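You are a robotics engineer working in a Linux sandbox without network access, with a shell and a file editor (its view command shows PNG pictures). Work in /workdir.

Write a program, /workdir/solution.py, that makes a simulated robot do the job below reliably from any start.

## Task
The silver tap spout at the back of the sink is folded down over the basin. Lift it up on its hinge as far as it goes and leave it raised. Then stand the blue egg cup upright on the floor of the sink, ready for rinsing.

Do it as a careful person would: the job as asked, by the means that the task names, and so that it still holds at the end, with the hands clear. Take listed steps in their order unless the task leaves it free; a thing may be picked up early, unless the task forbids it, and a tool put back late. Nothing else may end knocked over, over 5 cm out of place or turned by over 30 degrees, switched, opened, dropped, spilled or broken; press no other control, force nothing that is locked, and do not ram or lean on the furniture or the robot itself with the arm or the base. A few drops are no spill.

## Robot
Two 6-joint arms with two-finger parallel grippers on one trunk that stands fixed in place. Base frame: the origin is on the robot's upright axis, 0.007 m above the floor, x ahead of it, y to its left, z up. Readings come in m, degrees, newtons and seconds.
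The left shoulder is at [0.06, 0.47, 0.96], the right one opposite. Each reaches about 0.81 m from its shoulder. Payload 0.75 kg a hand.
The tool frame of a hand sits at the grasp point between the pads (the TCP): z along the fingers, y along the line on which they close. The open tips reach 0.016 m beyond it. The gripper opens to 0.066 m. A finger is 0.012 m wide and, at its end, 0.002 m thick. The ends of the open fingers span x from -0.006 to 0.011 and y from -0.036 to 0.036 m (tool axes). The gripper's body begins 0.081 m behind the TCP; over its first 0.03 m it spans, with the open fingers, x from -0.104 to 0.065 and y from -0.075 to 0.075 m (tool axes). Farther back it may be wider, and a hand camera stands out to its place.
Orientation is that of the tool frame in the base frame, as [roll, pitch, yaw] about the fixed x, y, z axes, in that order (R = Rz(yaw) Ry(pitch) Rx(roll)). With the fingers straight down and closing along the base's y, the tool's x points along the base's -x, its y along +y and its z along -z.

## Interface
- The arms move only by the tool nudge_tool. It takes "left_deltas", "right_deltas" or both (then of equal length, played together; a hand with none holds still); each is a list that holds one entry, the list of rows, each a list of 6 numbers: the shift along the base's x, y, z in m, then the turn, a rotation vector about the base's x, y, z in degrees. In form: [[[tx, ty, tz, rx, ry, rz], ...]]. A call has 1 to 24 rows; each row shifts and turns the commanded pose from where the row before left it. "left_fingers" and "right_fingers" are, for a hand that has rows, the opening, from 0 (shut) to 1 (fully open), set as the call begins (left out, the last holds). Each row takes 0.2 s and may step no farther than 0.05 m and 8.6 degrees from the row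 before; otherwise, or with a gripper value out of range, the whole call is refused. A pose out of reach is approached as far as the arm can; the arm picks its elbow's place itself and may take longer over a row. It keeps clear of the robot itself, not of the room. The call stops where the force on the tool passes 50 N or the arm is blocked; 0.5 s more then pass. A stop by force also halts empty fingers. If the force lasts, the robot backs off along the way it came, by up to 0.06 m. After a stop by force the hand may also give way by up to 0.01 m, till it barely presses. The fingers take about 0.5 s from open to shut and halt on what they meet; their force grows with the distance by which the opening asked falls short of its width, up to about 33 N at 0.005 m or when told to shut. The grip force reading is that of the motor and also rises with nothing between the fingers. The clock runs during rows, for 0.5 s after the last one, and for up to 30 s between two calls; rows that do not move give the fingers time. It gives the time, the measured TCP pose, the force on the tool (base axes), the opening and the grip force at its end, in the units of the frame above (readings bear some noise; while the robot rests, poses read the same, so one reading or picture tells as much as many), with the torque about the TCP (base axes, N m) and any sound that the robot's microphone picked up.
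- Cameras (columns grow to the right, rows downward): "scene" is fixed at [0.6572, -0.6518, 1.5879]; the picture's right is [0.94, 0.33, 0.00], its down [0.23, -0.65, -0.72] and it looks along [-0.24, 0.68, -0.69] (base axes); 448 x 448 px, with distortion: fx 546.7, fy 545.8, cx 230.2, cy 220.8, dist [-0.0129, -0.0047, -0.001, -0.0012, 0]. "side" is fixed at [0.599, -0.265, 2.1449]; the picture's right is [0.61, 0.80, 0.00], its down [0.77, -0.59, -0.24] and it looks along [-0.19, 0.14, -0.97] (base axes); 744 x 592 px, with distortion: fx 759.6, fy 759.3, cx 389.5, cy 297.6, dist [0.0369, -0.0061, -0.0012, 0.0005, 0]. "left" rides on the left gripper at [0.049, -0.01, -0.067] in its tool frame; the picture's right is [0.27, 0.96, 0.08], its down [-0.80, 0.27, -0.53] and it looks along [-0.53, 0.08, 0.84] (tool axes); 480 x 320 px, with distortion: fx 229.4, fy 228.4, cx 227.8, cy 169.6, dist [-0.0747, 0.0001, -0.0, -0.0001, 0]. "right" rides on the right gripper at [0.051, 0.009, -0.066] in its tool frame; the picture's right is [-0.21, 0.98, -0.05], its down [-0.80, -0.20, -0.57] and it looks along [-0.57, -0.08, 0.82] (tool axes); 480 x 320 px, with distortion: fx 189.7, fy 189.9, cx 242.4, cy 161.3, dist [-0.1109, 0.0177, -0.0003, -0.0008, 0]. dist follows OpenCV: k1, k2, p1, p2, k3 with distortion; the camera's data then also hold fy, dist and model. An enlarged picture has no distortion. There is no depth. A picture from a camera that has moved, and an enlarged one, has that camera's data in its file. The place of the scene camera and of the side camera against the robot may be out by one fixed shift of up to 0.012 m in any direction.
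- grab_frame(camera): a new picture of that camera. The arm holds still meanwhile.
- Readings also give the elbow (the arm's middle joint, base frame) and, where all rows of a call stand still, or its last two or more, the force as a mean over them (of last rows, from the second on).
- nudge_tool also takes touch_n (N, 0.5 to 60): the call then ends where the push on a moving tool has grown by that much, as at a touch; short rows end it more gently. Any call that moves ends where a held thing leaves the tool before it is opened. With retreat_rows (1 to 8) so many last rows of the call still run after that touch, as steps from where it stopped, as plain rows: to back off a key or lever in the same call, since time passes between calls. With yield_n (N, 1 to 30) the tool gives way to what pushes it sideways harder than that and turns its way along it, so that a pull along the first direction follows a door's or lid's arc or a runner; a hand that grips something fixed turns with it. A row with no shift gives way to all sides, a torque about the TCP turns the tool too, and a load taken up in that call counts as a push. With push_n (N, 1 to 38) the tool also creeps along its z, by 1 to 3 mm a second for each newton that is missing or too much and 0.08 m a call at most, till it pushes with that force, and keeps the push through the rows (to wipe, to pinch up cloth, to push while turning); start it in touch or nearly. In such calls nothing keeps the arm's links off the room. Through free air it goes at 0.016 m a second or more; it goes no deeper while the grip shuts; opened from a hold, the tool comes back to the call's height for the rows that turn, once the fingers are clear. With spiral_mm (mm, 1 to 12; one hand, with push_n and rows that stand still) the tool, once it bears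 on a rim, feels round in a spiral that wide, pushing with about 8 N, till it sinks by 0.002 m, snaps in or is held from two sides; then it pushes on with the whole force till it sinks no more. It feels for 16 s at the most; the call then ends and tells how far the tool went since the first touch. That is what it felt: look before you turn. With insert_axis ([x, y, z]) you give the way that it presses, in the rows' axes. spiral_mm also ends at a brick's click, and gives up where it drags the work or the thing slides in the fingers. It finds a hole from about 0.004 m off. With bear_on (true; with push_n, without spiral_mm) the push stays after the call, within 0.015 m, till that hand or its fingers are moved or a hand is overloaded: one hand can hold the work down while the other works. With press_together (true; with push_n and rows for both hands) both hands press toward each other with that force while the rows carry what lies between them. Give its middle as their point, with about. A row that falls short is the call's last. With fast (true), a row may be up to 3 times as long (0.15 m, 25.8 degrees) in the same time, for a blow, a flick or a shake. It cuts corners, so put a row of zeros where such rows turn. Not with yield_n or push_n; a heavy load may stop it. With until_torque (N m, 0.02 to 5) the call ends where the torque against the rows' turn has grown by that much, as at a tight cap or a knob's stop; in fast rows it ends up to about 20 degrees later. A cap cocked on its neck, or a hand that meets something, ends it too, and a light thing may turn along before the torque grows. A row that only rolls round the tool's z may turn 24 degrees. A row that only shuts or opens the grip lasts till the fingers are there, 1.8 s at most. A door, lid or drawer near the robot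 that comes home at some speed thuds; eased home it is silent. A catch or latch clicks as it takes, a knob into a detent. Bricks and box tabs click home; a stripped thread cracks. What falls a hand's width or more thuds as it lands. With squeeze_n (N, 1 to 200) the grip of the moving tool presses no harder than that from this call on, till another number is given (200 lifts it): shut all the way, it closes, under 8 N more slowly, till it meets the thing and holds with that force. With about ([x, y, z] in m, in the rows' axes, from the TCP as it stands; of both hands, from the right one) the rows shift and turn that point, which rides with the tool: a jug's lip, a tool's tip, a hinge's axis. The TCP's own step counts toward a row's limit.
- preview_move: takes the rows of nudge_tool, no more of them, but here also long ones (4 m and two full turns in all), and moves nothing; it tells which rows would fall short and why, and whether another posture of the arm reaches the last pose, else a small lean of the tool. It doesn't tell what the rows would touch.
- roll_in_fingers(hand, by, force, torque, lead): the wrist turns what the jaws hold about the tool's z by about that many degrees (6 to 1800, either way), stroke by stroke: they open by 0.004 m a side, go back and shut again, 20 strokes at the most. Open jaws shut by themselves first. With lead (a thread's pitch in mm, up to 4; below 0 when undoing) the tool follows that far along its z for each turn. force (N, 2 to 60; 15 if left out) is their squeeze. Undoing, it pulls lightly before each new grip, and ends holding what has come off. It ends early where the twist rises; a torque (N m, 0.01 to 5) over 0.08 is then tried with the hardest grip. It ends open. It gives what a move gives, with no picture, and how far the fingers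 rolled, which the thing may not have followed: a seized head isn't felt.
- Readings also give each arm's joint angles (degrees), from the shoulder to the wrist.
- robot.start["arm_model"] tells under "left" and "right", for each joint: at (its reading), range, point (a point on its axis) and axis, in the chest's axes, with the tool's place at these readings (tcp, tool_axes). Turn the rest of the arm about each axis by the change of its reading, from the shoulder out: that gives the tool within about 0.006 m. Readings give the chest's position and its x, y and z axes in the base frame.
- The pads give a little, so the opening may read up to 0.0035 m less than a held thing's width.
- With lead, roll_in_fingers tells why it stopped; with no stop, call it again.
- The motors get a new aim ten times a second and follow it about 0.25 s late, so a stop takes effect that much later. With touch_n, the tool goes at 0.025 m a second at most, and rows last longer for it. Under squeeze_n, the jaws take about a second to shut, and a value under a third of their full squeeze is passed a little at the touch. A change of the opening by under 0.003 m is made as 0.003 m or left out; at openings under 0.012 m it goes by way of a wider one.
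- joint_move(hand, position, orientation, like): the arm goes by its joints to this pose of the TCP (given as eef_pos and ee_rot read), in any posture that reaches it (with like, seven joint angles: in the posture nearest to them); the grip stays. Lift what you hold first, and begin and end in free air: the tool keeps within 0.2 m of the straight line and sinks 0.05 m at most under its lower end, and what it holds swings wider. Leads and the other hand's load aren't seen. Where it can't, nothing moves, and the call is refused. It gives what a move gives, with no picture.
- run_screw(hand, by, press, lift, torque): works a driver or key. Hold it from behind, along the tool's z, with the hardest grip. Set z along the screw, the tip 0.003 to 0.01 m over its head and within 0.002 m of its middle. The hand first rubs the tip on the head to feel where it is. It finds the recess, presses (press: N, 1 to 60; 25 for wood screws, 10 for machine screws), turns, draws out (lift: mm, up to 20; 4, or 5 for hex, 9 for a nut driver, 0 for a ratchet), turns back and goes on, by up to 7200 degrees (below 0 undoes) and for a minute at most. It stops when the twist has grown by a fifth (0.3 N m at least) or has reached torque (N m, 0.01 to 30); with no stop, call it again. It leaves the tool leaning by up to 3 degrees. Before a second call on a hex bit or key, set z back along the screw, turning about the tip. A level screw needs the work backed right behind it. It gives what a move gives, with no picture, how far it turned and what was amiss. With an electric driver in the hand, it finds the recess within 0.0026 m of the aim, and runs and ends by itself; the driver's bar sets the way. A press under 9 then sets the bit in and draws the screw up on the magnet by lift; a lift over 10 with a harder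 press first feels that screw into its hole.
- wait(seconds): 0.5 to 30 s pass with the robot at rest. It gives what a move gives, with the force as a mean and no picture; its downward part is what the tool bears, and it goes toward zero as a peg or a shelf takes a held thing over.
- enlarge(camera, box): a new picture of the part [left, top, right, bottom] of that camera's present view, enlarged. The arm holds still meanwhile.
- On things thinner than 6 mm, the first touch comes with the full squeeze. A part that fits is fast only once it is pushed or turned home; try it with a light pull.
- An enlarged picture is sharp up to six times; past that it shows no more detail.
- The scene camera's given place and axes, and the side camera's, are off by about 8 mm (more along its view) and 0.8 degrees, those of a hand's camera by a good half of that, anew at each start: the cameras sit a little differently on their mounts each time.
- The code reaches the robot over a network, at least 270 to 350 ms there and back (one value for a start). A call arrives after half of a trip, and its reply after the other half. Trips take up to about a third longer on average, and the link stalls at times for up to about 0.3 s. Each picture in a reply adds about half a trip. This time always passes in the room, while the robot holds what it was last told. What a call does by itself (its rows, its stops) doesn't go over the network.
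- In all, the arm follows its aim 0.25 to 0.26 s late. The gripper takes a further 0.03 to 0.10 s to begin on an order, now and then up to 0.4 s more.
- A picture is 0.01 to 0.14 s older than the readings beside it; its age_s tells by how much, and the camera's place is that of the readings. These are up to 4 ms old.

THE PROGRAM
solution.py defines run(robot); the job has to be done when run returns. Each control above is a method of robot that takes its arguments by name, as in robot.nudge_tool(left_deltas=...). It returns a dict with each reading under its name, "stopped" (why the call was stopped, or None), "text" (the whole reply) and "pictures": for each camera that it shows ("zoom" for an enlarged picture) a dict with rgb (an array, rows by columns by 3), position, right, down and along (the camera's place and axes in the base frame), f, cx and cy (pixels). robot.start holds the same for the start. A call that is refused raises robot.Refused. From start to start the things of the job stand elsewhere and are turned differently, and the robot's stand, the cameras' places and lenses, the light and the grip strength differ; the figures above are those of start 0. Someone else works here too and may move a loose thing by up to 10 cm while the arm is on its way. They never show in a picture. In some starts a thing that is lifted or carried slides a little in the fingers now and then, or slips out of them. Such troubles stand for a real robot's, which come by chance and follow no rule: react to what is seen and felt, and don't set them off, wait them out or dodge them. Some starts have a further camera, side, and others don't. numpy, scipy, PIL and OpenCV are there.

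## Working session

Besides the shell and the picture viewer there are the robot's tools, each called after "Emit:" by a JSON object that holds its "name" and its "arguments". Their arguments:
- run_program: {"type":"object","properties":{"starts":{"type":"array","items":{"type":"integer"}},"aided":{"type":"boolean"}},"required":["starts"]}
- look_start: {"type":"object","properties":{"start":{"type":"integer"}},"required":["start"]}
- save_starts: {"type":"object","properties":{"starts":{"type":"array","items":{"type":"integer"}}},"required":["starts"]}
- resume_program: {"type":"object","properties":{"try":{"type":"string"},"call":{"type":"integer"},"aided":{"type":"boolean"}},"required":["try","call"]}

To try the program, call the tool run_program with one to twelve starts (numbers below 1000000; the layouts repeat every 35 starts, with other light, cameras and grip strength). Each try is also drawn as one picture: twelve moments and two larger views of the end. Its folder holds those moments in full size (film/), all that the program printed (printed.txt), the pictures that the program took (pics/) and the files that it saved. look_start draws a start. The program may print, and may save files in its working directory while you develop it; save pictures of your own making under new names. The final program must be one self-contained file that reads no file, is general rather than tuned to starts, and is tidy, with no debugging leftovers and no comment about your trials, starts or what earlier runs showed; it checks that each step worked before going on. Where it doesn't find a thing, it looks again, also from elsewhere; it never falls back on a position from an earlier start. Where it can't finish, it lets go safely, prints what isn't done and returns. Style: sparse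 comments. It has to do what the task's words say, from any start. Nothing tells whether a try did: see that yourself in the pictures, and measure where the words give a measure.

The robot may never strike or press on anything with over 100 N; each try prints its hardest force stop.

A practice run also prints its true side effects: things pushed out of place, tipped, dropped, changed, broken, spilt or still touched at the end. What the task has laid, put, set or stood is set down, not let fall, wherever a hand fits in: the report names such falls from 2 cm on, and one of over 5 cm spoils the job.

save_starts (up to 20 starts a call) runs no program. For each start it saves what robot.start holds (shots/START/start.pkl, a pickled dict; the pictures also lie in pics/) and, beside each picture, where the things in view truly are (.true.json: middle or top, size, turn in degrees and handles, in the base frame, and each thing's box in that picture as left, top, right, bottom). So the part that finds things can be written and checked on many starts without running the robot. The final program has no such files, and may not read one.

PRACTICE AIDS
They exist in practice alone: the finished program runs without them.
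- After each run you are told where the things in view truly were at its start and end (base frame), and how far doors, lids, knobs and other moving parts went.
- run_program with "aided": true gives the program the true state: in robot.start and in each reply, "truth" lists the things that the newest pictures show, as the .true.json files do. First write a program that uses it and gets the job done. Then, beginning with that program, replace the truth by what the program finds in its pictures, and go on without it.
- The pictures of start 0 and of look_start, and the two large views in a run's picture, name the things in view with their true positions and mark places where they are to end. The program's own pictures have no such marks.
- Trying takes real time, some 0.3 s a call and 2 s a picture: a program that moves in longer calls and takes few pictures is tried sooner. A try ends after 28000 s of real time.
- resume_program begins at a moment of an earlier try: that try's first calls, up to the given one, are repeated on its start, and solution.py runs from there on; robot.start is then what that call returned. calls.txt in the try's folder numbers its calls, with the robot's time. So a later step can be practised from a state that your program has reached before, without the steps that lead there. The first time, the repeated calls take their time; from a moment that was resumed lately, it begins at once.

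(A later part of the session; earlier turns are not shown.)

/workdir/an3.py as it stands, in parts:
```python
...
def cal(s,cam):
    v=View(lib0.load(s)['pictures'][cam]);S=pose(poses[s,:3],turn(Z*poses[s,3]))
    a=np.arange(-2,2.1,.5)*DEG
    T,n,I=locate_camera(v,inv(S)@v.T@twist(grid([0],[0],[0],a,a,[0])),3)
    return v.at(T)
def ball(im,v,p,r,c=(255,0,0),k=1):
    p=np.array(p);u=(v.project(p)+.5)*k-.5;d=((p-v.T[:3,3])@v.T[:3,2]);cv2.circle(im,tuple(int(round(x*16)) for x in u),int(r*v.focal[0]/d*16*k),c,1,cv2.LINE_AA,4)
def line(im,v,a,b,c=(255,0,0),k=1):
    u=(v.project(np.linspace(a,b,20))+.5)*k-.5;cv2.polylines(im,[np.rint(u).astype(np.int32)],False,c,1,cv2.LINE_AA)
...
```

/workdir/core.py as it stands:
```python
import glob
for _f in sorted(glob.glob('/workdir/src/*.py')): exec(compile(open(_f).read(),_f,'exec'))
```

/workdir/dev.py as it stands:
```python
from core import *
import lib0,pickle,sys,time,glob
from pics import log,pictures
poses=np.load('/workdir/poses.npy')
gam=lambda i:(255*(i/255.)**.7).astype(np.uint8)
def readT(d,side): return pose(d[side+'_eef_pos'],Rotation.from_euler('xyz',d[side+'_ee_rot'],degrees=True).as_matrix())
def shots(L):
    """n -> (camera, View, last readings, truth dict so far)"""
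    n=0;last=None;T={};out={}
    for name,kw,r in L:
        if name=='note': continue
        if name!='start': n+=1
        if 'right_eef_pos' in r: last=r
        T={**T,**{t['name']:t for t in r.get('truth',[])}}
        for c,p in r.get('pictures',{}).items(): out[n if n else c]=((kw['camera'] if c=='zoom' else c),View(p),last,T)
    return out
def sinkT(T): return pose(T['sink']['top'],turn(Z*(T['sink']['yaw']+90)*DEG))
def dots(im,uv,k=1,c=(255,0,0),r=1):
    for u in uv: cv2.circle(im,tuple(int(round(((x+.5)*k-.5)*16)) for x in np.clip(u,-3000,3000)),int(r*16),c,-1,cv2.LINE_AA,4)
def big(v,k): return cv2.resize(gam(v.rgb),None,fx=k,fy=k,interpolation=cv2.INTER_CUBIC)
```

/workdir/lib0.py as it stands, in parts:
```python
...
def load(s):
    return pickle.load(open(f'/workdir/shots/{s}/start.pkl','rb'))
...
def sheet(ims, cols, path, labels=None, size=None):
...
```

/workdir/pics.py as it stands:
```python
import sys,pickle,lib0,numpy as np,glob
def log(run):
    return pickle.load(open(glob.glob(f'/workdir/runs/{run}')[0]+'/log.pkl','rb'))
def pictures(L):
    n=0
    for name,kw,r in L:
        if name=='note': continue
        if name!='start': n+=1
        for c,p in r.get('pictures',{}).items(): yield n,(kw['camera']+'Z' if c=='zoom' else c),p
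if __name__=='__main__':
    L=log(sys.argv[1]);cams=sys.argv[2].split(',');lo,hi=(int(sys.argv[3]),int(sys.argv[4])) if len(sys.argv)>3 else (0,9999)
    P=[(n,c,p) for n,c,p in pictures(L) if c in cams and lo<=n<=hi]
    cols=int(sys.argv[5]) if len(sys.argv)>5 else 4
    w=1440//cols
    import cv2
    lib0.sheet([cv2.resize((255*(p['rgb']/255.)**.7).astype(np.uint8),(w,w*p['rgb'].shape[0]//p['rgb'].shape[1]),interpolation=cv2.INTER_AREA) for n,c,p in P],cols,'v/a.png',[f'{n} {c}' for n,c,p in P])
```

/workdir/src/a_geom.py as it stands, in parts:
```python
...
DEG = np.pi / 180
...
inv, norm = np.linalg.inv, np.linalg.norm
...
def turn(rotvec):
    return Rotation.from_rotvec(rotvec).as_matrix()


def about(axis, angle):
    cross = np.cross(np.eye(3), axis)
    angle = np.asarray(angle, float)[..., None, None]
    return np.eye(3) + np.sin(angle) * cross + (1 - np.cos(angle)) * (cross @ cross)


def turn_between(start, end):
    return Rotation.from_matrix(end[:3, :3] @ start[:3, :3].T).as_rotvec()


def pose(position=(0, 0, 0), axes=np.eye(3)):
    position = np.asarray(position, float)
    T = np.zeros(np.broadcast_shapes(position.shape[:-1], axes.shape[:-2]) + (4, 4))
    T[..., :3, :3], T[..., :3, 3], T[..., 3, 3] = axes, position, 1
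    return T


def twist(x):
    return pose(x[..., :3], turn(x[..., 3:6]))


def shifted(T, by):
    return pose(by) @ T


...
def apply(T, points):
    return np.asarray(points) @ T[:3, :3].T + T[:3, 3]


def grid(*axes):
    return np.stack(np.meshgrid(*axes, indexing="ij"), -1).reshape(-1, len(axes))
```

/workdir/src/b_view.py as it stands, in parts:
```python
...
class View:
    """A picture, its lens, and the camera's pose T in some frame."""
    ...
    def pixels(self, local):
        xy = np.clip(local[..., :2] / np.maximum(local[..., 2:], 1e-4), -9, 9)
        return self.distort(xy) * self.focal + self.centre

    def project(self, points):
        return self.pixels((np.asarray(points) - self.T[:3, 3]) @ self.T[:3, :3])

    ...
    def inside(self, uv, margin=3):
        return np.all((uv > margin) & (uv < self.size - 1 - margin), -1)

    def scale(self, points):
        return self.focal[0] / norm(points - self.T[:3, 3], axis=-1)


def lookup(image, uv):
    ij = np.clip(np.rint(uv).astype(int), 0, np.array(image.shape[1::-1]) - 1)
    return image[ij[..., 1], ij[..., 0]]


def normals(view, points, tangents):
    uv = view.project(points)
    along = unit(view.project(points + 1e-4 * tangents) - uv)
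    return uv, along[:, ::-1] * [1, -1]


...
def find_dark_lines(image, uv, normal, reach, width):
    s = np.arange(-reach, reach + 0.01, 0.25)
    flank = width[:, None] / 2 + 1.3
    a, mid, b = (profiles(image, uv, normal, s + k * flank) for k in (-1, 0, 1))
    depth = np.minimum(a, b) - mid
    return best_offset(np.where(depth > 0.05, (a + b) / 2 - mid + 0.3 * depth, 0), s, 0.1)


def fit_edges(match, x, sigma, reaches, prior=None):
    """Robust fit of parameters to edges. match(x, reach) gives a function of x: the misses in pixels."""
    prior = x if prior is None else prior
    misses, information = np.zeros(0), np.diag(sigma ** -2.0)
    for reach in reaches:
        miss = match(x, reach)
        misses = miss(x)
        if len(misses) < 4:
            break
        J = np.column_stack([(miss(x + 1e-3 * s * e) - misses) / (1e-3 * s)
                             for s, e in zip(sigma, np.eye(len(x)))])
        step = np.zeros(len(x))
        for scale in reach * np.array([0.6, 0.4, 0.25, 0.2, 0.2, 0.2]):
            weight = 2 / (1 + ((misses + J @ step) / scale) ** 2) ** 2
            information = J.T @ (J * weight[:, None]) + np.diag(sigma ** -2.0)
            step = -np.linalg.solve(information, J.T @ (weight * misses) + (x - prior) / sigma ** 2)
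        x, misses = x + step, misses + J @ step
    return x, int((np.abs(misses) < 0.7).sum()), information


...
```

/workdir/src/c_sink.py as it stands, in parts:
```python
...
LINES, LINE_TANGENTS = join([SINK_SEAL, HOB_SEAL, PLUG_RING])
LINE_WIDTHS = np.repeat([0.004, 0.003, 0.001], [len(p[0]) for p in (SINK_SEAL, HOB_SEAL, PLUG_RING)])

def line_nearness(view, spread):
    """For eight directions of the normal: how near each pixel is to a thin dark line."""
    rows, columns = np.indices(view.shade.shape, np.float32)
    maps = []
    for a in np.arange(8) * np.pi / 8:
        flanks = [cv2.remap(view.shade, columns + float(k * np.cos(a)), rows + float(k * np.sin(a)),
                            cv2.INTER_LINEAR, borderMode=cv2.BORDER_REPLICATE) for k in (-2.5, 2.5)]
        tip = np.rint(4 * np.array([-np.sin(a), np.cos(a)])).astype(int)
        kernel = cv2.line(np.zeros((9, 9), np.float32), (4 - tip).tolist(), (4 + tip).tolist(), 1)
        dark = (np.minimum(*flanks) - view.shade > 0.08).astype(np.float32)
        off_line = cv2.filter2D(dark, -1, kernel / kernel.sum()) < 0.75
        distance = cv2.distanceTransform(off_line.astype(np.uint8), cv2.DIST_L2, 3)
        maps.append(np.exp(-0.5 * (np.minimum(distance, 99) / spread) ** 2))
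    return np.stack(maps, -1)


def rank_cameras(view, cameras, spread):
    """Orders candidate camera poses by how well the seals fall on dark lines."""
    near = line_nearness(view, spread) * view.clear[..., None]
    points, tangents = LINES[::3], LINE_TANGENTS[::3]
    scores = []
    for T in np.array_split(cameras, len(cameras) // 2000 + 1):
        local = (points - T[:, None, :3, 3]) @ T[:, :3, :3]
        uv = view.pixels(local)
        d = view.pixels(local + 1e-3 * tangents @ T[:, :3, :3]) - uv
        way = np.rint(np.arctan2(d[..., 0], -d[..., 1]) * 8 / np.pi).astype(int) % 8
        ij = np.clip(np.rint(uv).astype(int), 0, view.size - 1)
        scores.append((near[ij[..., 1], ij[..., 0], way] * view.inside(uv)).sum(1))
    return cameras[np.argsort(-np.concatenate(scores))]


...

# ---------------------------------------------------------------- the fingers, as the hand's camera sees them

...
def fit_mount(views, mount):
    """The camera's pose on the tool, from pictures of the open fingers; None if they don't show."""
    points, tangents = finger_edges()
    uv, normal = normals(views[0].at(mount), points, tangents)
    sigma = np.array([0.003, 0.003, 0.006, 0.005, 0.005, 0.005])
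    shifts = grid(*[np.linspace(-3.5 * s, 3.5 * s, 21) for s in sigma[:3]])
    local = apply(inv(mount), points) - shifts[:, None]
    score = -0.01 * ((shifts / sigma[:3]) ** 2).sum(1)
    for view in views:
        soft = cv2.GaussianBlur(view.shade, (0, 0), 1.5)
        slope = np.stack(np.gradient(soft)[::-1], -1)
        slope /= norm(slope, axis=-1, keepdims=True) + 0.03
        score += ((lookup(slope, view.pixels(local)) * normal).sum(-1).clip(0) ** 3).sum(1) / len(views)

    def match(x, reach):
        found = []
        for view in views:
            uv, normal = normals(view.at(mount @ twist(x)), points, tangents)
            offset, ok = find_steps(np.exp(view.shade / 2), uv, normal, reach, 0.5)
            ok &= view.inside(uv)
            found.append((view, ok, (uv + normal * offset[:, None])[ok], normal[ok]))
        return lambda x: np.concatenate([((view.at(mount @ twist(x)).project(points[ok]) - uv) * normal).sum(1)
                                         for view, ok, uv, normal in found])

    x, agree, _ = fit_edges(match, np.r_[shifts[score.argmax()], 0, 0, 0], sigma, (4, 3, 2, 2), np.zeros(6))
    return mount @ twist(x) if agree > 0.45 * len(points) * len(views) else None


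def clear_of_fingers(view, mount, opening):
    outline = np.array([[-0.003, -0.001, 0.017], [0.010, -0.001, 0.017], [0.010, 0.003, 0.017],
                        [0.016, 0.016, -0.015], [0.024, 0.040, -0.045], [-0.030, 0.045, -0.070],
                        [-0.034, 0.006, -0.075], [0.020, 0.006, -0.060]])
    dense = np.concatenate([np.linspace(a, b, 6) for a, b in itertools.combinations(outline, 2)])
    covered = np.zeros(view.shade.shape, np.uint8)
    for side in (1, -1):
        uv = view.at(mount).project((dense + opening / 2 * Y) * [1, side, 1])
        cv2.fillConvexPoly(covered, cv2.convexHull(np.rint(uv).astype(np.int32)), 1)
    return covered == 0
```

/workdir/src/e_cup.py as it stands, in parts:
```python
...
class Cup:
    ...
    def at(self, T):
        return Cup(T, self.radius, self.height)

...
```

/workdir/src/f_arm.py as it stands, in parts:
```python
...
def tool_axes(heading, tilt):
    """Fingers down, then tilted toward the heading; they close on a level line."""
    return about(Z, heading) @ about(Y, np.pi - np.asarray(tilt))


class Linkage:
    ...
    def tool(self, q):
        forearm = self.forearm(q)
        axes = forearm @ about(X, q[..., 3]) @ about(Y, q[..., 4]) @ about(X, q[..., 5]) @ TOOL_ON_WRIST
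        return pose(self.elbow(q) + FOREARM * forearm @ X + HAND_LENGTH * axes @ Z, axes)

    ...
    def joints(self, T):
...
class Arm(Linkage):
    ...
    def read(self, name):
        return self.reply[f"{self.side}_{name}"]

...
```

View /workdir/v/a.png

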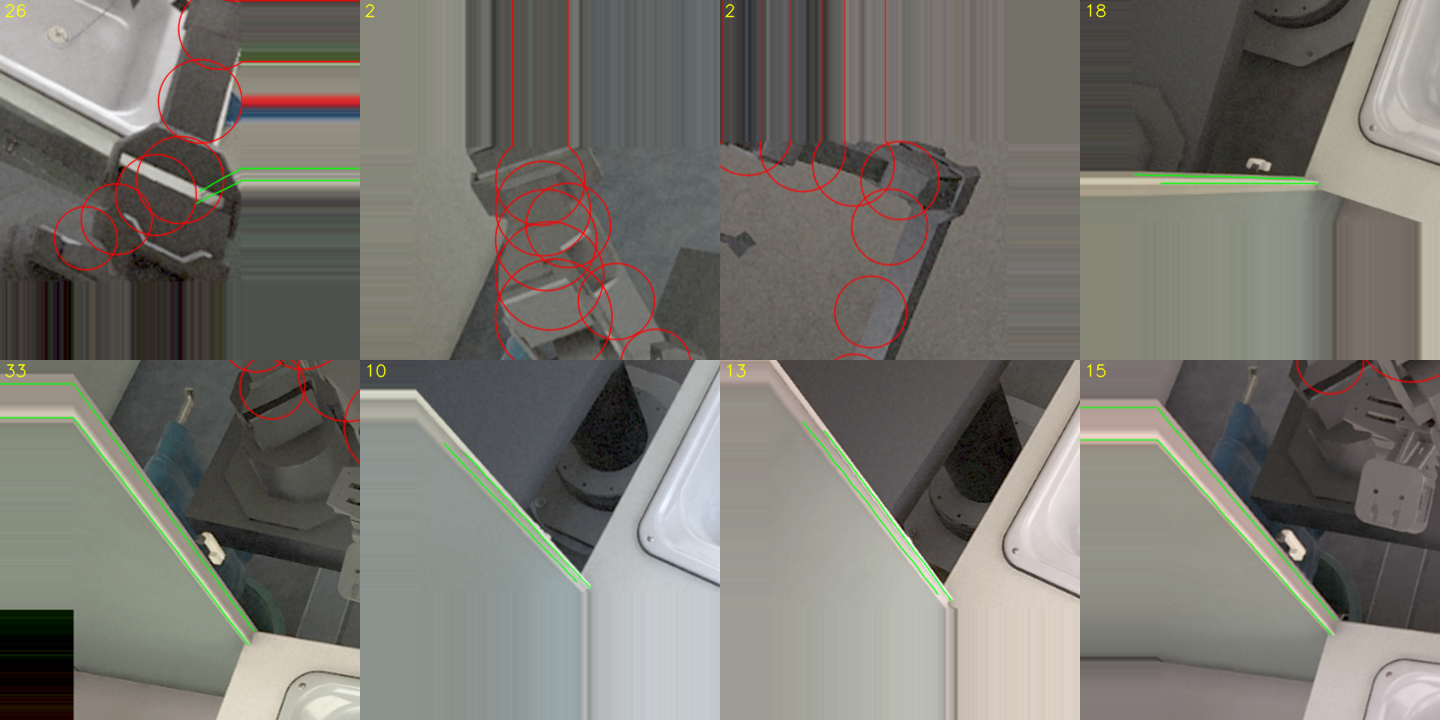

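```bash
cd /workdir && cat > t.py <<'EOF'
from dev import *
from an3 import cal,ball,line
D=[]
for s in range(40):
  for cam in('side','scene'):
    d=lib0.load(s);v=View(d['pictures'][cam]);S=pose(poses[s,:3],turn(Z*poses[s,3]));e=apply(inv(S),v.T[:3,3])
    if v.inside(v.project(apply(S,[-.26,-.6,.2])),10) and e[0]<-.1: D.append((s,cam));print(s,cam,e.round(2))
for s in (10,13,18,31):
    d=lib0.load(s);S=pose(poses[s,:3],turn(Z*poses[s,3]));print(s,apply(inv(S),d['right_eef_pos']),apply(inv(S),[.06,-.47,.96]),d['right_joint angles'])
ims=[]
for s,cam in (D[:2]+[(33,'side'),(15,'side')]+[(s,'right') for s in (10,13,18,31)])[:6]:
    d=lib0.load(s);S=pose(poses[s,:3],turn(Z*poses[s,3]))
    v=cal(s,cam) if cam!='right' else View(d['pictures'][cam]);v=v if cam!='right' else v.at(inv(S)@v.T)
    im=(255*(v.rgb/255.)**.5).astype(np.uint8)
    for z,c in((0,(255,0,0)),(.15,(0,255,0)),(.3,(255,255,0))): line(im,v,[-.27,-.35,z],[-.27,-.8,z],c)
    ims.append(cv2.resize(im,None,fx=480/im.shape[1],fy=480/im.shape[1],interpolation=cv2.INTER_AREA)[:400])
lib0.sheet(ims,3,'v/a.png')
EOF
python3 t.py
```

```text
2 scene [-0.22  0.87  1.01]
8 scene [-0.1   0.77  0.7 ]
9 scene [-0.11  0.67  0.79]
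10 scene [-0.13  0.46  1.  ]
12 scene [-0.33  0.93  1.  ]
13 scene [-0.22  0.69  0.72]
27 scene [-0.25  0.69  0.78]
29 scene [-0.27  1.08  0.87]
30 scene [-0.29  0.9   0.88]
34 scene [-0.13  1.03  0.89]
35 scene [-0.26  0.67  0.82]
10 [-0.3559 -0.6894  0.3597] [-0.485  -0.3521  0.2121] [-67.5, 1.3, 0.0, 79.3, -0.2, 99.7, -67.5]
13 [-0.3453 -0.6853  0.3269] [-0.4736 -0.3482  0.1968] [-68.1, 0.8, 0.0, 83.3, -0.2, 96.4, -68.0]
18 [-0.3902 -0.5799  0.3888] [-0.4892 -0.3339  0.1989] [-75.0, -15.6, 0.0, 89.2, -0.1, 106.1, -75.1]
31 [-0.3524 -0.5372  0.3689] [-0.5028 -0.3213  0.2062] [-48.3, -16.5, 0.0, 95.4, -0.2, 102.0, -48.4]
```

View /workdir/v/a.png

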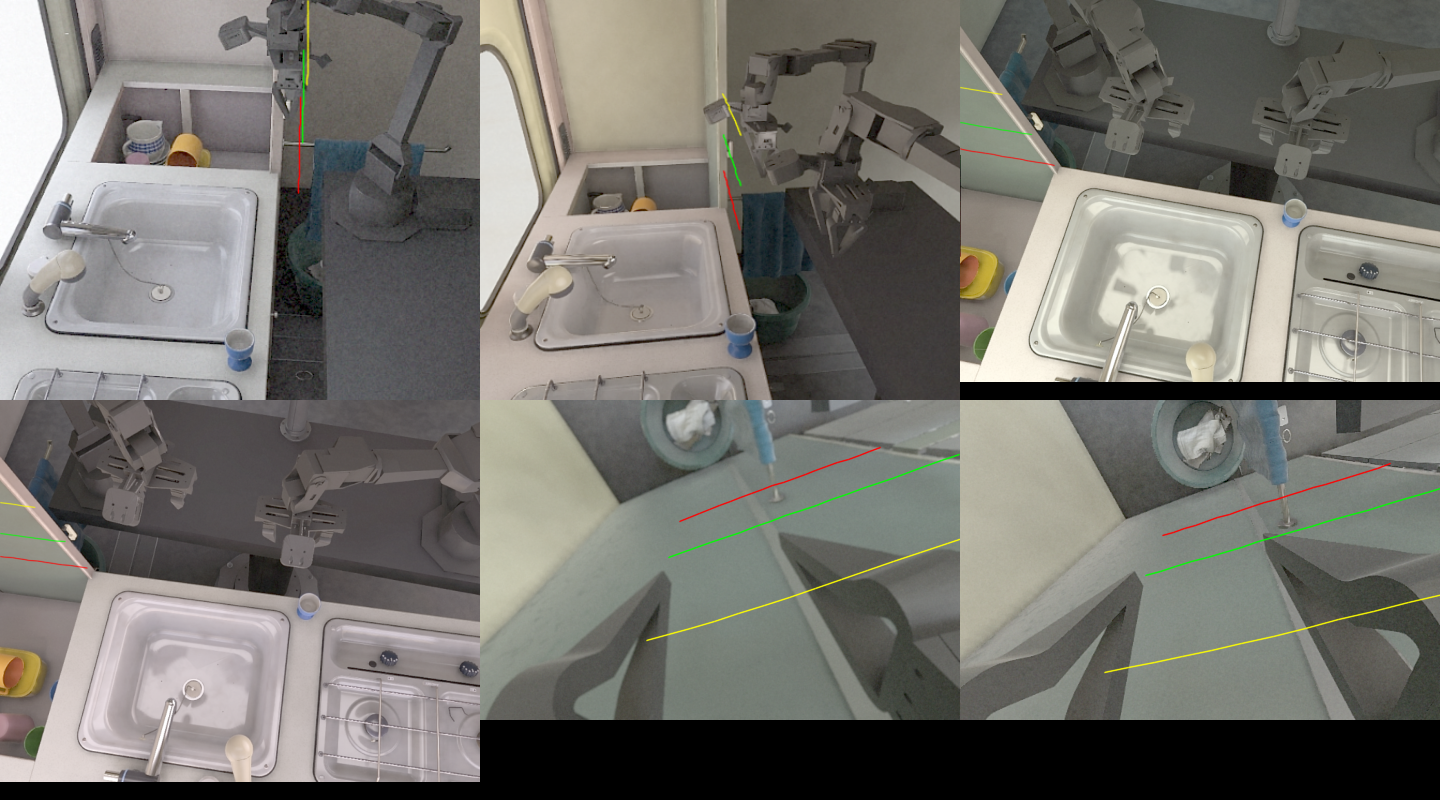

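```bash
cd /workdir; grep -h -E "low|lifted" runs/007_start*/notes.txt | cut -c1-120; cat > t.py <<'EOF'
from dev import *
lk=Linkage(np.array([.06,-.47,.96]))
for s in(3,12):
  L=log(f'007_start{s}');aim=readT(L[0][2],'right');out=[];prev=None
  for name,kw,r in L:
    if name=='nudge_tool' and 'right_deltas' in kw:
        for row in np.array(kw['right_deltas'][0]): aim=pose(aim[:3,3]+row[:3],turn(row[3:]*DEG)@aim[:3,:3])
        q=lk.joints(readT(r,'right'));out.append((lk.joints(aim)-q)/DEG)
  print(np.array(out)[:60,0].round(1));print(np.array(out)[:60,2].round(1))
EOF
python3 t.py
```

```text
[21] lifted [-0.1609  0.2318  0.2595] lead [-3.3  0.8 26.9] [ 2.2 -0.8 -0.1] F [-0.2, 0.3, -10.6] w 0.0426 17.9
[101] low [-0.0106  0.0703  0.0627] lead [3.3 5.4 2.9] [ 0.1 -0.2  0.2] F [-12.7, -6.5, 6.4] w 0.0422 18.3
[20] lifted [-0.1342  0.2356  0.2402] lead [-22.7   7.3  31.8] [3.9 1.1 1.1] F [-0.5, 0.7, -8.2] w 0.0433 18.2
[103] low [-0.0083  0.0709  0.0609] lead [-2.9 24.9 25.3] [2.3 0.7 1. ] F [3.9, 2.0, -6.5] w 0.0432 18.1
[19] lifted [-0.1744  0.2623  0.252 ] lead [-11.5  -0.2  35.7] [ 3.2 -0.5 -0. ] F [0.5, 1.1, -8.0] w 0.0442 18.4
[99] low [-0.0081  0.0708  0.0716] lead [-3.  11.9  4.2] [0.6 0.1 0.2] F [-8.5, -8.1, 4.7] w 0.036 17.0
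[19] lifted [-0.1636  0.2294  0.2513] lead [ 6.1 -2.  30.9] [ 2.  -2.2 -0.7] F [-0.9, -1.2, -10.1] w 0.0418 18.5
[100] low [-0.0127  0.0691  0.0579] lead [ 4.4 -1.  -2.7] [-1.  -1.2 -0.5] F [3.4, 0.5, 4.2] w 0.0418 18.5
[-0.   0.7  0.4  0.1  0.4  0.5  0.4  0.2  0.2  0.3  0.3  0.3 -0.5 -0.1  0.5  0.5  0.6  0.2  0.5  0.3  0.3  0.3  0.3  0.1  0.2  0.   0.3  0.3  0.1  0.6  0.4  0.2  1.1  0.4  0.6  0.4  0.4  0.1  0.6
  0.3  0.2  0.3 -0.3 -0.1  0.5  0.3  0.   0.9  0.1  0.5  0.3  0.5  0.6  0.6  0.6  0.6  0.6  0.6  0.6  0.6]
[-0.5 -0.6 -0.6 -0.7 -0.9  0.2 -0.5 -1.7 -1.7 -1.5 -1.5 -0.8 -0.5  0.4 -0.8 -0.  -0.1  0.  -1.7 -1.4  0.5  0.3 -1.4 -0.8  0.8  0.  -1.3 -0.3 -0.1  0.2 -0.2 -0.9  0.4 -0.6 -0.4 -0.5 -0.5 -0.1  0.
 -0.7 -0.5 -0.1 -0.6  0.4 -0.   1.3 -0.5  0.6  0.1  0.4  0.8  0.8 -0.3 -0.3 -0.4 -0.3 -0.2 -0.2 -0.3 -0.3]
[ 0.3  0.4  0.4  0.4  0.1  0.5  0.8  0.7  0.6  0.3  0.3  0.3  0.3 -0.4 -0.   0.6  0.7  0.8  0.3  0.5  0.3  0.1  0.3  0.7  0.3  0.3  0.1  0.2  0.3 -0.   0.4  0.   0.1  0.1  1.3  0.4  0.7  0.1  0.2
  0.3  0.5  0.4  0.5  0.   0.1  0.3 -0.1 -0.1  0.7  0.3  0.2  0.3  0.2  0.5  0.6  0.6  0.6  0.5  0.5  0.5]
[-1.  -0.3 -0.2 -0.1 -1.6 -0.4 -1.3 -0.8 -1.5 -1.7 -1.2 -1.2 -1.5 -0.3 -0.7 -0.1 -0.1  0.2 -0.4 -1.2 -1.8  1.  -0.4 -2.2 -0.4  0.2 -0.1 -0.8 -0.1 -1.  -0.6 -0.5 -0.3 -1.2  0.2 -1.2 -0.2 -1.2 -1.1
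  0.4 -0.7  0.7 -1.2 -1.1 -0.5  1.6 -1.3 -0.2 -1.2  0.  -1.3 -0.4 -0.3 -0.4 -2.  -1.3 -0.7 -0.8 -0.7 -0.6]
```

```bash
cd /workdir && cat > t.py <<'EOF'
from dev import *
import matplotlib;matplotlib.use('Agg');import matplotlib.pyplot as plt
lk=Linkage(np.array([.06,-.47,.96]))
def J(q):
    T=lk.tool(q);return np.array([np.r_[(lk.tool(q+1e-5*e)-T)[:3,3],turn_between(T,lk.tool(q+1e-5*e))]/1e-5 for e in np.eye(6)])
fig,ax=plt.subplots(6,2,figsize=(14,10))
for c,s in enumerate((3,12)):
  L=log(f'007_start{s}');aim=readT(L[0][2],'right');out=[];tau=[]
  for name,kw,r in L:
    if name=='nudge_tool' and 'right_deltas' in kw:
        for row in np.array(kw['right_deltas'][0]): aim=pose(aim[:3,3]+row[:3],turn(row[3:]*DEG)@aim[:3,:3])
        q=lk.joints(readT(r,'right'));out.append((lk.joints(aim)-q)/DEG);tau.append(-J(q)@np.r_[r['right_ft_force'],r['right_torque']])
  out,tau=np.array(out),np.array(tau)
  for j in range(6):
    ax[j,c].plot(out[:,j],'.-');ax[j,c].plot(tau[:,j]/tau[:,j].std()*[.2,1.1,.35,.3,.3,.3][j],'.-');ax[j,c].set_ylabel(f'{tau[:,j].std():.2f}');ax[j,c].grid()
plt.tight_layout();plt.savefig('v/a.png',dpi=90)
EOF
python3 t.py
```

```text
Traceback (most recent call last):
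  File "/workdir/t.py", line 2, in <module>
    import matplotlib;matplotlib.use('Agg');import matplotlib.pyplot as plt
    ^^^^^^^^^^^^^^^^^
ModuleNotFoundError: No module named 'matplotlib'
```

View /workdir/v/a.png

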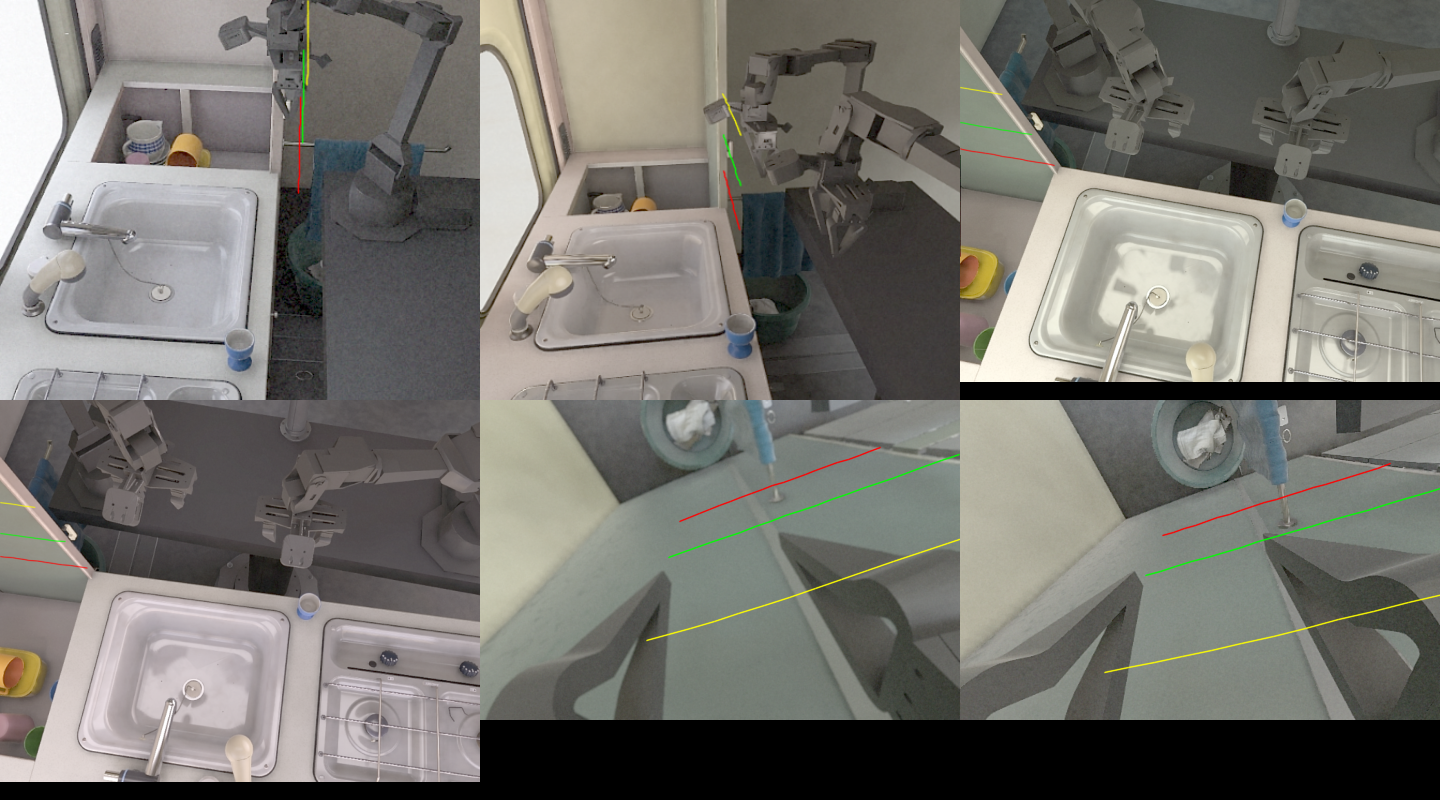

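```bash
cd /workdir && cat > t.py <<'EOF'
from dev import *
lk=Linkage(np.array([.06,-.47,.96]))
def J(q):
    T=lk.tool(q);return np.array([np.r_[(lk.tool(q+1e-5*e)-T)[:3,3],turn_between(T,lk.tool(q+1e-5*e))]/1e-5 for e in np.eye(6)])
for c,s in enumerate((0,3,12)):
  L=log(f'007_start{s}');aim=readT(L[0][2],'right');out=[];tau=[];ld=[]
  for name,kw,r in L:
    if name=='nudge_tool' and 'right_deltas' in kw:
        for row in np.array(kw['right_deltas'][0]): aim=pose(aim[:3,3]+row[:3],turn(row[3:]*DEG)@aim[:3,:3])
        q=lk.joints(readT(r,'right'));out.append((lk.joints(aim)-q)/DEG);tau.append(-J(q)@np.r_[r['right_ft_force'],r['right_torque']]);ld.append(r['right_grip_width']<.06)
  out,tau=np.array(out),np.array(tau)
  res=[]
  for j in range(6):
    p=np.polyfit(tau[:,j],out[:,j],1);res.append(out[:,j]-np.polyval(p,tau[:,j]));print(s,j,'deg/Nm %.2f off %.2f res %.2f lag sd %.2f tau sd %.2f'%(*p,res[-1].std(),out[:,j].std(),tau[:,j].std()))
  if s==12: print(np.c_[out,tau][[9,10,11,12,13,14,15,16,17,18,19,52,53,54,55]].round(1))
EOF
python3 t.py
```

```text
0 0 deg/Nm 0.02 off 0.06 res 0.20 lag sd 0.20 tau sd 1.00
0 1 deg/Nm 0.25 off -0.19 res 0.87 lag sd 1.15 tau sd 2.97
0 2 deg/Nm 0.12 off -0.64 res 0.31 lag sd 0.59 tau sd 4.01
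0 3 deg/Nm 0.18 off -0.94 res 1.43 lag sd 1.43 tau sd 0.41
0 4 deg/Nm -0.04 off -0.08 res 0.47 lag sd 0.48 tau sd 2.47
0 5 deg/Nm 5.36 off 0.90 res 1.44 lag sd 1.48 tau sd 0.06
3 0 deg/Nm 0.03 off 0.37 res 0.26 lag sd 0.26 tau sd 0.90
3 1 deg/Nm 0.20 off -0.38 res 0.88 lag sd 0.96 tau sd 1.98
3 2 deg/Nm 0.08 off -0.22 res 0.57 lag sd 0.64 tau sd 3.64
3 3 deg/Nm 0.34 off -0.68 res 0.98 lag sd 0.98 tau sd 0.30
3 4 deg/Nm 0.03 off -0.41 res 0.87 lag sd 0.87 tau sd 2.48
3 5 deg/Nm -1.85 off 0.66 res 0.91 lag sd 0.91 tau sd 0.06
12 0 deg/Nm 0.09 off 0.38 res 0.24 lag sd 0.25 tau sd 0.85
12 1 deg/Nm 0.20 off -0.27 res 0.94 lag sd 1.03 tau sd 2.07
12 2 deg/Nm 0.12 off -0.54 res 0.49 lag sd 0.66 tau sd 3.63
12 3 deg/Nm -0.03 off -1.11 res 1.16 lag sd 1.16 tau sd 0.29
12 4 deg/Nm -0.07 off -0.33 res 0.84 lag sd 0.85 tau sd 2.34
12 5 deg/Nm 2.36 off 1.12 res 1.18 lag sd 1.19 tau sd 0.06
[[ 0.3  0.7 -1.7 -3.2  0.8  3.1  0.8 -0.2 -4.3  0.  -2.2 -0. ]
 [ 0.3  0.6 -1.2 -3.2  0.2  3.1 -0.7  1.3 -0.7 -0.  -0.8  0. ]
 [ 0.3  0.6 -1.2 -3.2  0.2  3.1 -1.3  1.6 -0.8 -0.1 -0.9  0.1]
 [ 0.3 -1.8 -1.5 -1.9  0.5  1.6 -0.5 -5.  -3.2 -0.  -0.8  0. ]
 [-0.4 -1.3 -0.3 -0.1  0.6  0.3 -2.2 -0.6  4.   0.2  3.7  0.1]
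 [-0.   0.9 -0.7 -0.5  0.4  0.4 -0.5  3.3  2.8  0.3  0.5 -0.1]
 [ 0.6  0.1 -0.1 -1.2 -0.8  0.9 -0.2  0.3 -1.5  0.1 -1.4  0. ]
 [ 0.7  0.  -0.1 -1.3 -0.6  0.8  0.1 -2.5 -6.   0.3 -4.   0. ]
 [ 0.8 -1.9  0.2 -1.9 -0.9  1.8  1.1 -0.6  4.1 -0.   2.8  0. ]
 [ 0.3  0.1 -0.4 -1.2 -0.4  0.5 -0.9 -1.8 -5.2  0.2 -3.1 -0. ]
 [ 0.5  0.5 -1.2 -1.6  0.4  1.5  0.8 -1.3 -5.2 -0.2 -3.7 -0. ]
 [ 0.2 -0.  -0.3 -1.  -1.2  0.7 -1.7  0.6 -3.1  0.3 -2.8  0. ]
 [ 0.5  0.3 -0.4 -0.8 -1.4  1.1 -0.1  3.3  2.6 -0.4 -0.1  0.1]
 [ 0.6 -1.8 -2.  -1.5 -1.5  1.8  0.8 -5.  -2.9  0.5  0.  -0.1]
 [ 0.6  0.4 -1.3 -1.4 -1.2  1.5 -1.5  0.6 -3.4  0.4 -1.9 -0.1]]
```

```bash
cd /workdir && python3 - <<'EOF'
s=open('src/c_sink.py').read()
a=s.index('def rank_cameras');b=s.index('# ---------------------------------------------------------------- the fingers')
s=s[:a]+'''def line_scores(view, cameras):
    """For each candidate pose of the camera: how well the seals fall on dark lines."""
    near = line_nearness(view, 5) * view.clear[..., None]
    points, tangents = LINES[::3], LINE_TANGENTS[::3]
    scores = []
    for T in np.array_split(cameras, len(cameras) // 2000 + 1):
        local = (points - T[:, None, :3, 3]) @ T[:, :3, :3]
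        uv = view.pixels(local)
        d = view.pixels(local + 1e-3 * tangents @ T[:, :3, :3]) - uv
        way = np.rint(np.arctan2(d[..., 0], -d[..., 1]) * 8 / np.pi).astype(int) % 8
        ij = np.clip(np.rint(uv).astype(int), 0, view.size - 1)
        scores.append((near[ij[..., 1], ij[..., 0], way] * view.inside(uv)).sum(1))
    return np.concatenate(scores)


def fit_seals(views, cameras, guesses, prior, sigma):
    """The x for which cameras(x), a pose for each view, lays the seals on their lines; and how many points agree."""
    def match(x, reach):
        found = []
        for view, T in zip(views, cameras(x)):
            uv, normal = normals(view.at(T), LINES, LINE_TANGENTS)
            ok = view.inside(uv) & lookup(view.clear, uv) & (((T[:3, 3] - LINES) * LINE_FACES).sum(1) > 0)
            points, uv, normal = LINES[ok], uv[ok], normal[ok]
            offset, ok = find_dark_lines(view.shade, uv, normal, reach, LINE_WIDTHS[ok] * view.at(T).scale(points))
            found.append((view, points[ok], (uv + normal * offset[:, None])[ok], normal[ok]))
        return lambda x: np.concatenate([((view.at(T).project(points) - uv) * normal).sum(1)
                                         for (view, points, uv, normal), T in zip(found, cameras(x))])

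    order = np.argsort(-sum(line_scores(view, T) for view, T in zip(views, cameras(guesses))))
    fits = [fit_edges(match, x, sigma, (10, 7, 4, 3, 2, 2), prior) for x in guesses[order[[0, 1, 3, 7, 15, 31]]]]
    return max(fits, key=lambda fit: fit[1])


def find_sink(view):
    """From a fixed camera: the sink's x, y, z and yaw in the base frame, and the view in the sink's frame."""
    def cameras(x):
        return [inv(pose(x[..., :3], about(Z, x[..., 3]))) @ view.T @ twist(x[..., 4:])]

    places = grid(np.arange(0.35, 0.76, 0.015), np.arange(-0.6, 0.31, 0.015), [0.755], np.arange(-15, 16, 2.5) * DEG)
    guesses = np.pad(places, ((0, 0), (0, 6)))
    sigma = np.r_[1, 1, 0.02, 1, np.repeat([0.006, 0.5 * DEG], 3)]
    x, agree = fit_seals([view], cameras, guesses, guesses.mean(0), sigma)
    return (x[:4], view.at(cameras(x)[0])) if agree > 70 else None


'''+s[b:]
s=s.replace('''

def line_nearness''','''LINE_FACES = np.cross(LINE_TANGENTS, Z) * (LINES[:, 2:] > 0) + 1.1 * Z


def line_nearness''',1)
s=s.replace("x, agree, _ = fit_edges","x, agree = fit_edges")
s=s.replace("    return covered == 0","    return cv2.dilate(covered, np.ones((5, 5), np.uint8)) == 0")
open('src/c_sink.py','w').write(s)
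s=open('src/b_view.py').read()
s=s.replace("misses, information = np.zeros(0), np.diag(sigma ** -2.0)","misses = np.zeros(0)").replace(".sum()), information",".sum())")
open('src/b_view.py','w').write(s)
s=open('an3.py').read()
a=s.index('def cal');b=s.index('def ball')
open('an3.py','w').write(s[:a]+"def cal(s,cam): return find_sink(View(lib0.load(s)['pictures'][cam]))[1]\n"+s[b:])
EOF
cat > t.py <<'EOF'
from dev import *
E={'scene':[],'side':[]}
for s in range(40):
    for cam in E:
        x,v=find_sink(View(lib0.load(s)['pictures'][cam]));E[cam].append((x-poses[s])*[1e3,1e3,1e3,1/DEG])
E['both']=(np.array(E['scene'])+E['side'])/2
for c,e in E.items(): e=np.array(e);print(c,e.mean(0).round(1),e.std(0).round(1),abs(e).max(0).round(1))
TR={0:[0.8,0,-.2,-2.8,-1.2,-1.3,-4.5,2.7,-1.4],3:[.6,-.2,.1,-1.7,.7,.3,3.6,.9,-2.3],12:[-.1,0,-.3,.4,-.3,-1.1,-2.8,-.8,-.7]}
lk=Linkage(np.array([.06,-.47,.96]));rng=np.random.default_rng(0)
for s,tr in TR.items():
    tr=np.array(tr);L=pickle.load(open(f'runs/005_start{s}/log.pkl','rb'));S=pose(poses[s,:3],about(Z,poses[s,3]))
    sn=[(lk.joints(readT(l,'right')),View(r['pictures']['right'])) for t,l,r in L if t=='pose']
    m=fit_mount([v for q,v in sn[:3]],inv(lk.tool(sn[0][0]))@sn[0][1].T)
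    for q,v in sn: v.clear=clear_of_fingers(v,m,.066)
    tests=np.array([pose([.082,-.031,.14],tool_axes(0,65*DEG)),pose([-.16,.24,.165],tool_axes(60*DEG,48*DEG)),pose([0,.07,.05],tool_axes(60*DEG,48*DEG))])
    qt=lk.joints(S@tests);true=inv(S)@shifted(lk.tool(qt+tr[:6]*DEG),tr[6:]*1e-3)
    for k in (2,4,26):
        er=[];t0=time.time()
        for rep in range(8 if k<26 else 1):
            sub=[sn[i] for i in rng.permutation(26)[:k]]
            prior=np.r_[apply(inv(S),lk.shoulder)+rng.normal(0,.01,3),-poses[s,3],np.zeros(8)]
            sigma=np.r_[.012,.012,.012,np.array([.9,.6,.7,2,1.5,1.5,.2,.2,.2])*DEG]
            tool=lambda x,q:Linkage(x[...,:3]).tool(q+x[...,3:9])
            cams=lambda x:[tool(x,q)@pose(axes=turn(x[...,9:]))@m for q,v in sub]
            x,ag=fit_seals([v for q,v in sub],cams,prior+sigma*rng.normal(size=(4000,12)),prior,sigma)
            er.append(np.r_[((tool(x,qt)-true)[:,:3,3]*1e3).ravel(),ag/k])
        er=np.array(er);print(s,k,'mean',er.mean(0).round(1),'sd',er.std(0).round(1),'t %.1f'%((time.time()-t0)/len(er)))
    print('   ',((x-prior)[3:]/DEG).round(1))
EOF
python3 t.py
```

```text
scene [0.7 0.7 2.3 0.1] [8.5 9.1 6.  0.4] [26.  24.  16.4  1. ]
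side [ 0.4 -1.  -0.3 -0. ] [4.2 4.  5.3 0.3] [10.1 10.  13.2  0.7]
both [ 0.5 -0.2  1.   0. ] [5.  5.1 4.  0.2] [15.  15.   9.9  0.5]
0 2 mean [-0.2 -3.1  1.6 -0.3 -2.1  1.8  0.7 -1.8  2.3 77.2] sd [ 2.5  2.4  2.2  1.3  1.6  1.1  2.   3.1  1.6 17.7] t 0.4
0 4 mean [-2.7 -2.1  0.4 -1.4 -2.   2.1 -1.1 -2.8  1.6 74.9] sd [ 0.9  1.5  0.6  1.2  0.8  0.3  1.   0.5  0.4 12.5] t 0.8
0 26 mean [-2.5 -0.8  0.8 -1.9 -0.7  1.6 -1.8 -0.9  1.4 68.4] sd [0. 0. 0. 0. 0. 0. 0. 0. 0. 0.] t 4.9
    [ 0.8 -0.1 -0.1 -2.6 -1.3 -2.   0.1 -0.2 -0. ]
3 2 mean [-2.7 -3.1  0.5 -2.  -2.7  2.4 -1.  -4.2  1.9 74.6] sd [ 1.6  1.7  1.1  1.2  1.2  0.5  1.2  1.8  0.8 13.3] t 0.4
3 4 mean [-2.5 -1.6  1.2 -1.7 -0.7  2.1 -1.5 -1.6  2.  72.8] sd [0.9 1.4 0.9 0.7 1.  0.8 0.8 1.8 0.9 5.4] t 0.8
3 26 mean [-2.5 -2.2  1.2 -1.4 -1.1  2.3 -1.2 -2.4  2.1 68.8] sd [0. 0. 0. 0. 0. 0. 0. 0. 0. 0.] t 4.7
    [ 0.4 -0.1  0.1 -1.4  0.5 -2.  -0.  -0.1 -0. ]
12 2 mean [-1.  -3.3  1.  -1.  -3.5  2.8  0.6 -3.8  2.7 64.6] sd [ 2.1  2.8  1.2  1.4  2.1  0.6  1.8  3.   0.8 12. ] t 0.4
12 4 mean [-1.8 -1.2  1.2 -1.3 -0.6  2.3 -0.5 -1.1  2.1 55. ] sd [1.3 2.3 1.5 0.7 2.1 0.6 0.8 3.4 0.7 4.8] t 0.7
12 26 mean [-2.4 -0.6  1.3 -1.5 -0.2  2.4 -1.1 -1.2  2.  51.9] sd [0. 0. 0. 0. 0. 0. 0. 0. 0. 0.] t 4.6
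    [-0.2 -0.1 -0.3  0.6 -0.5 -1.3 -0.1  0.  -0. ]
```

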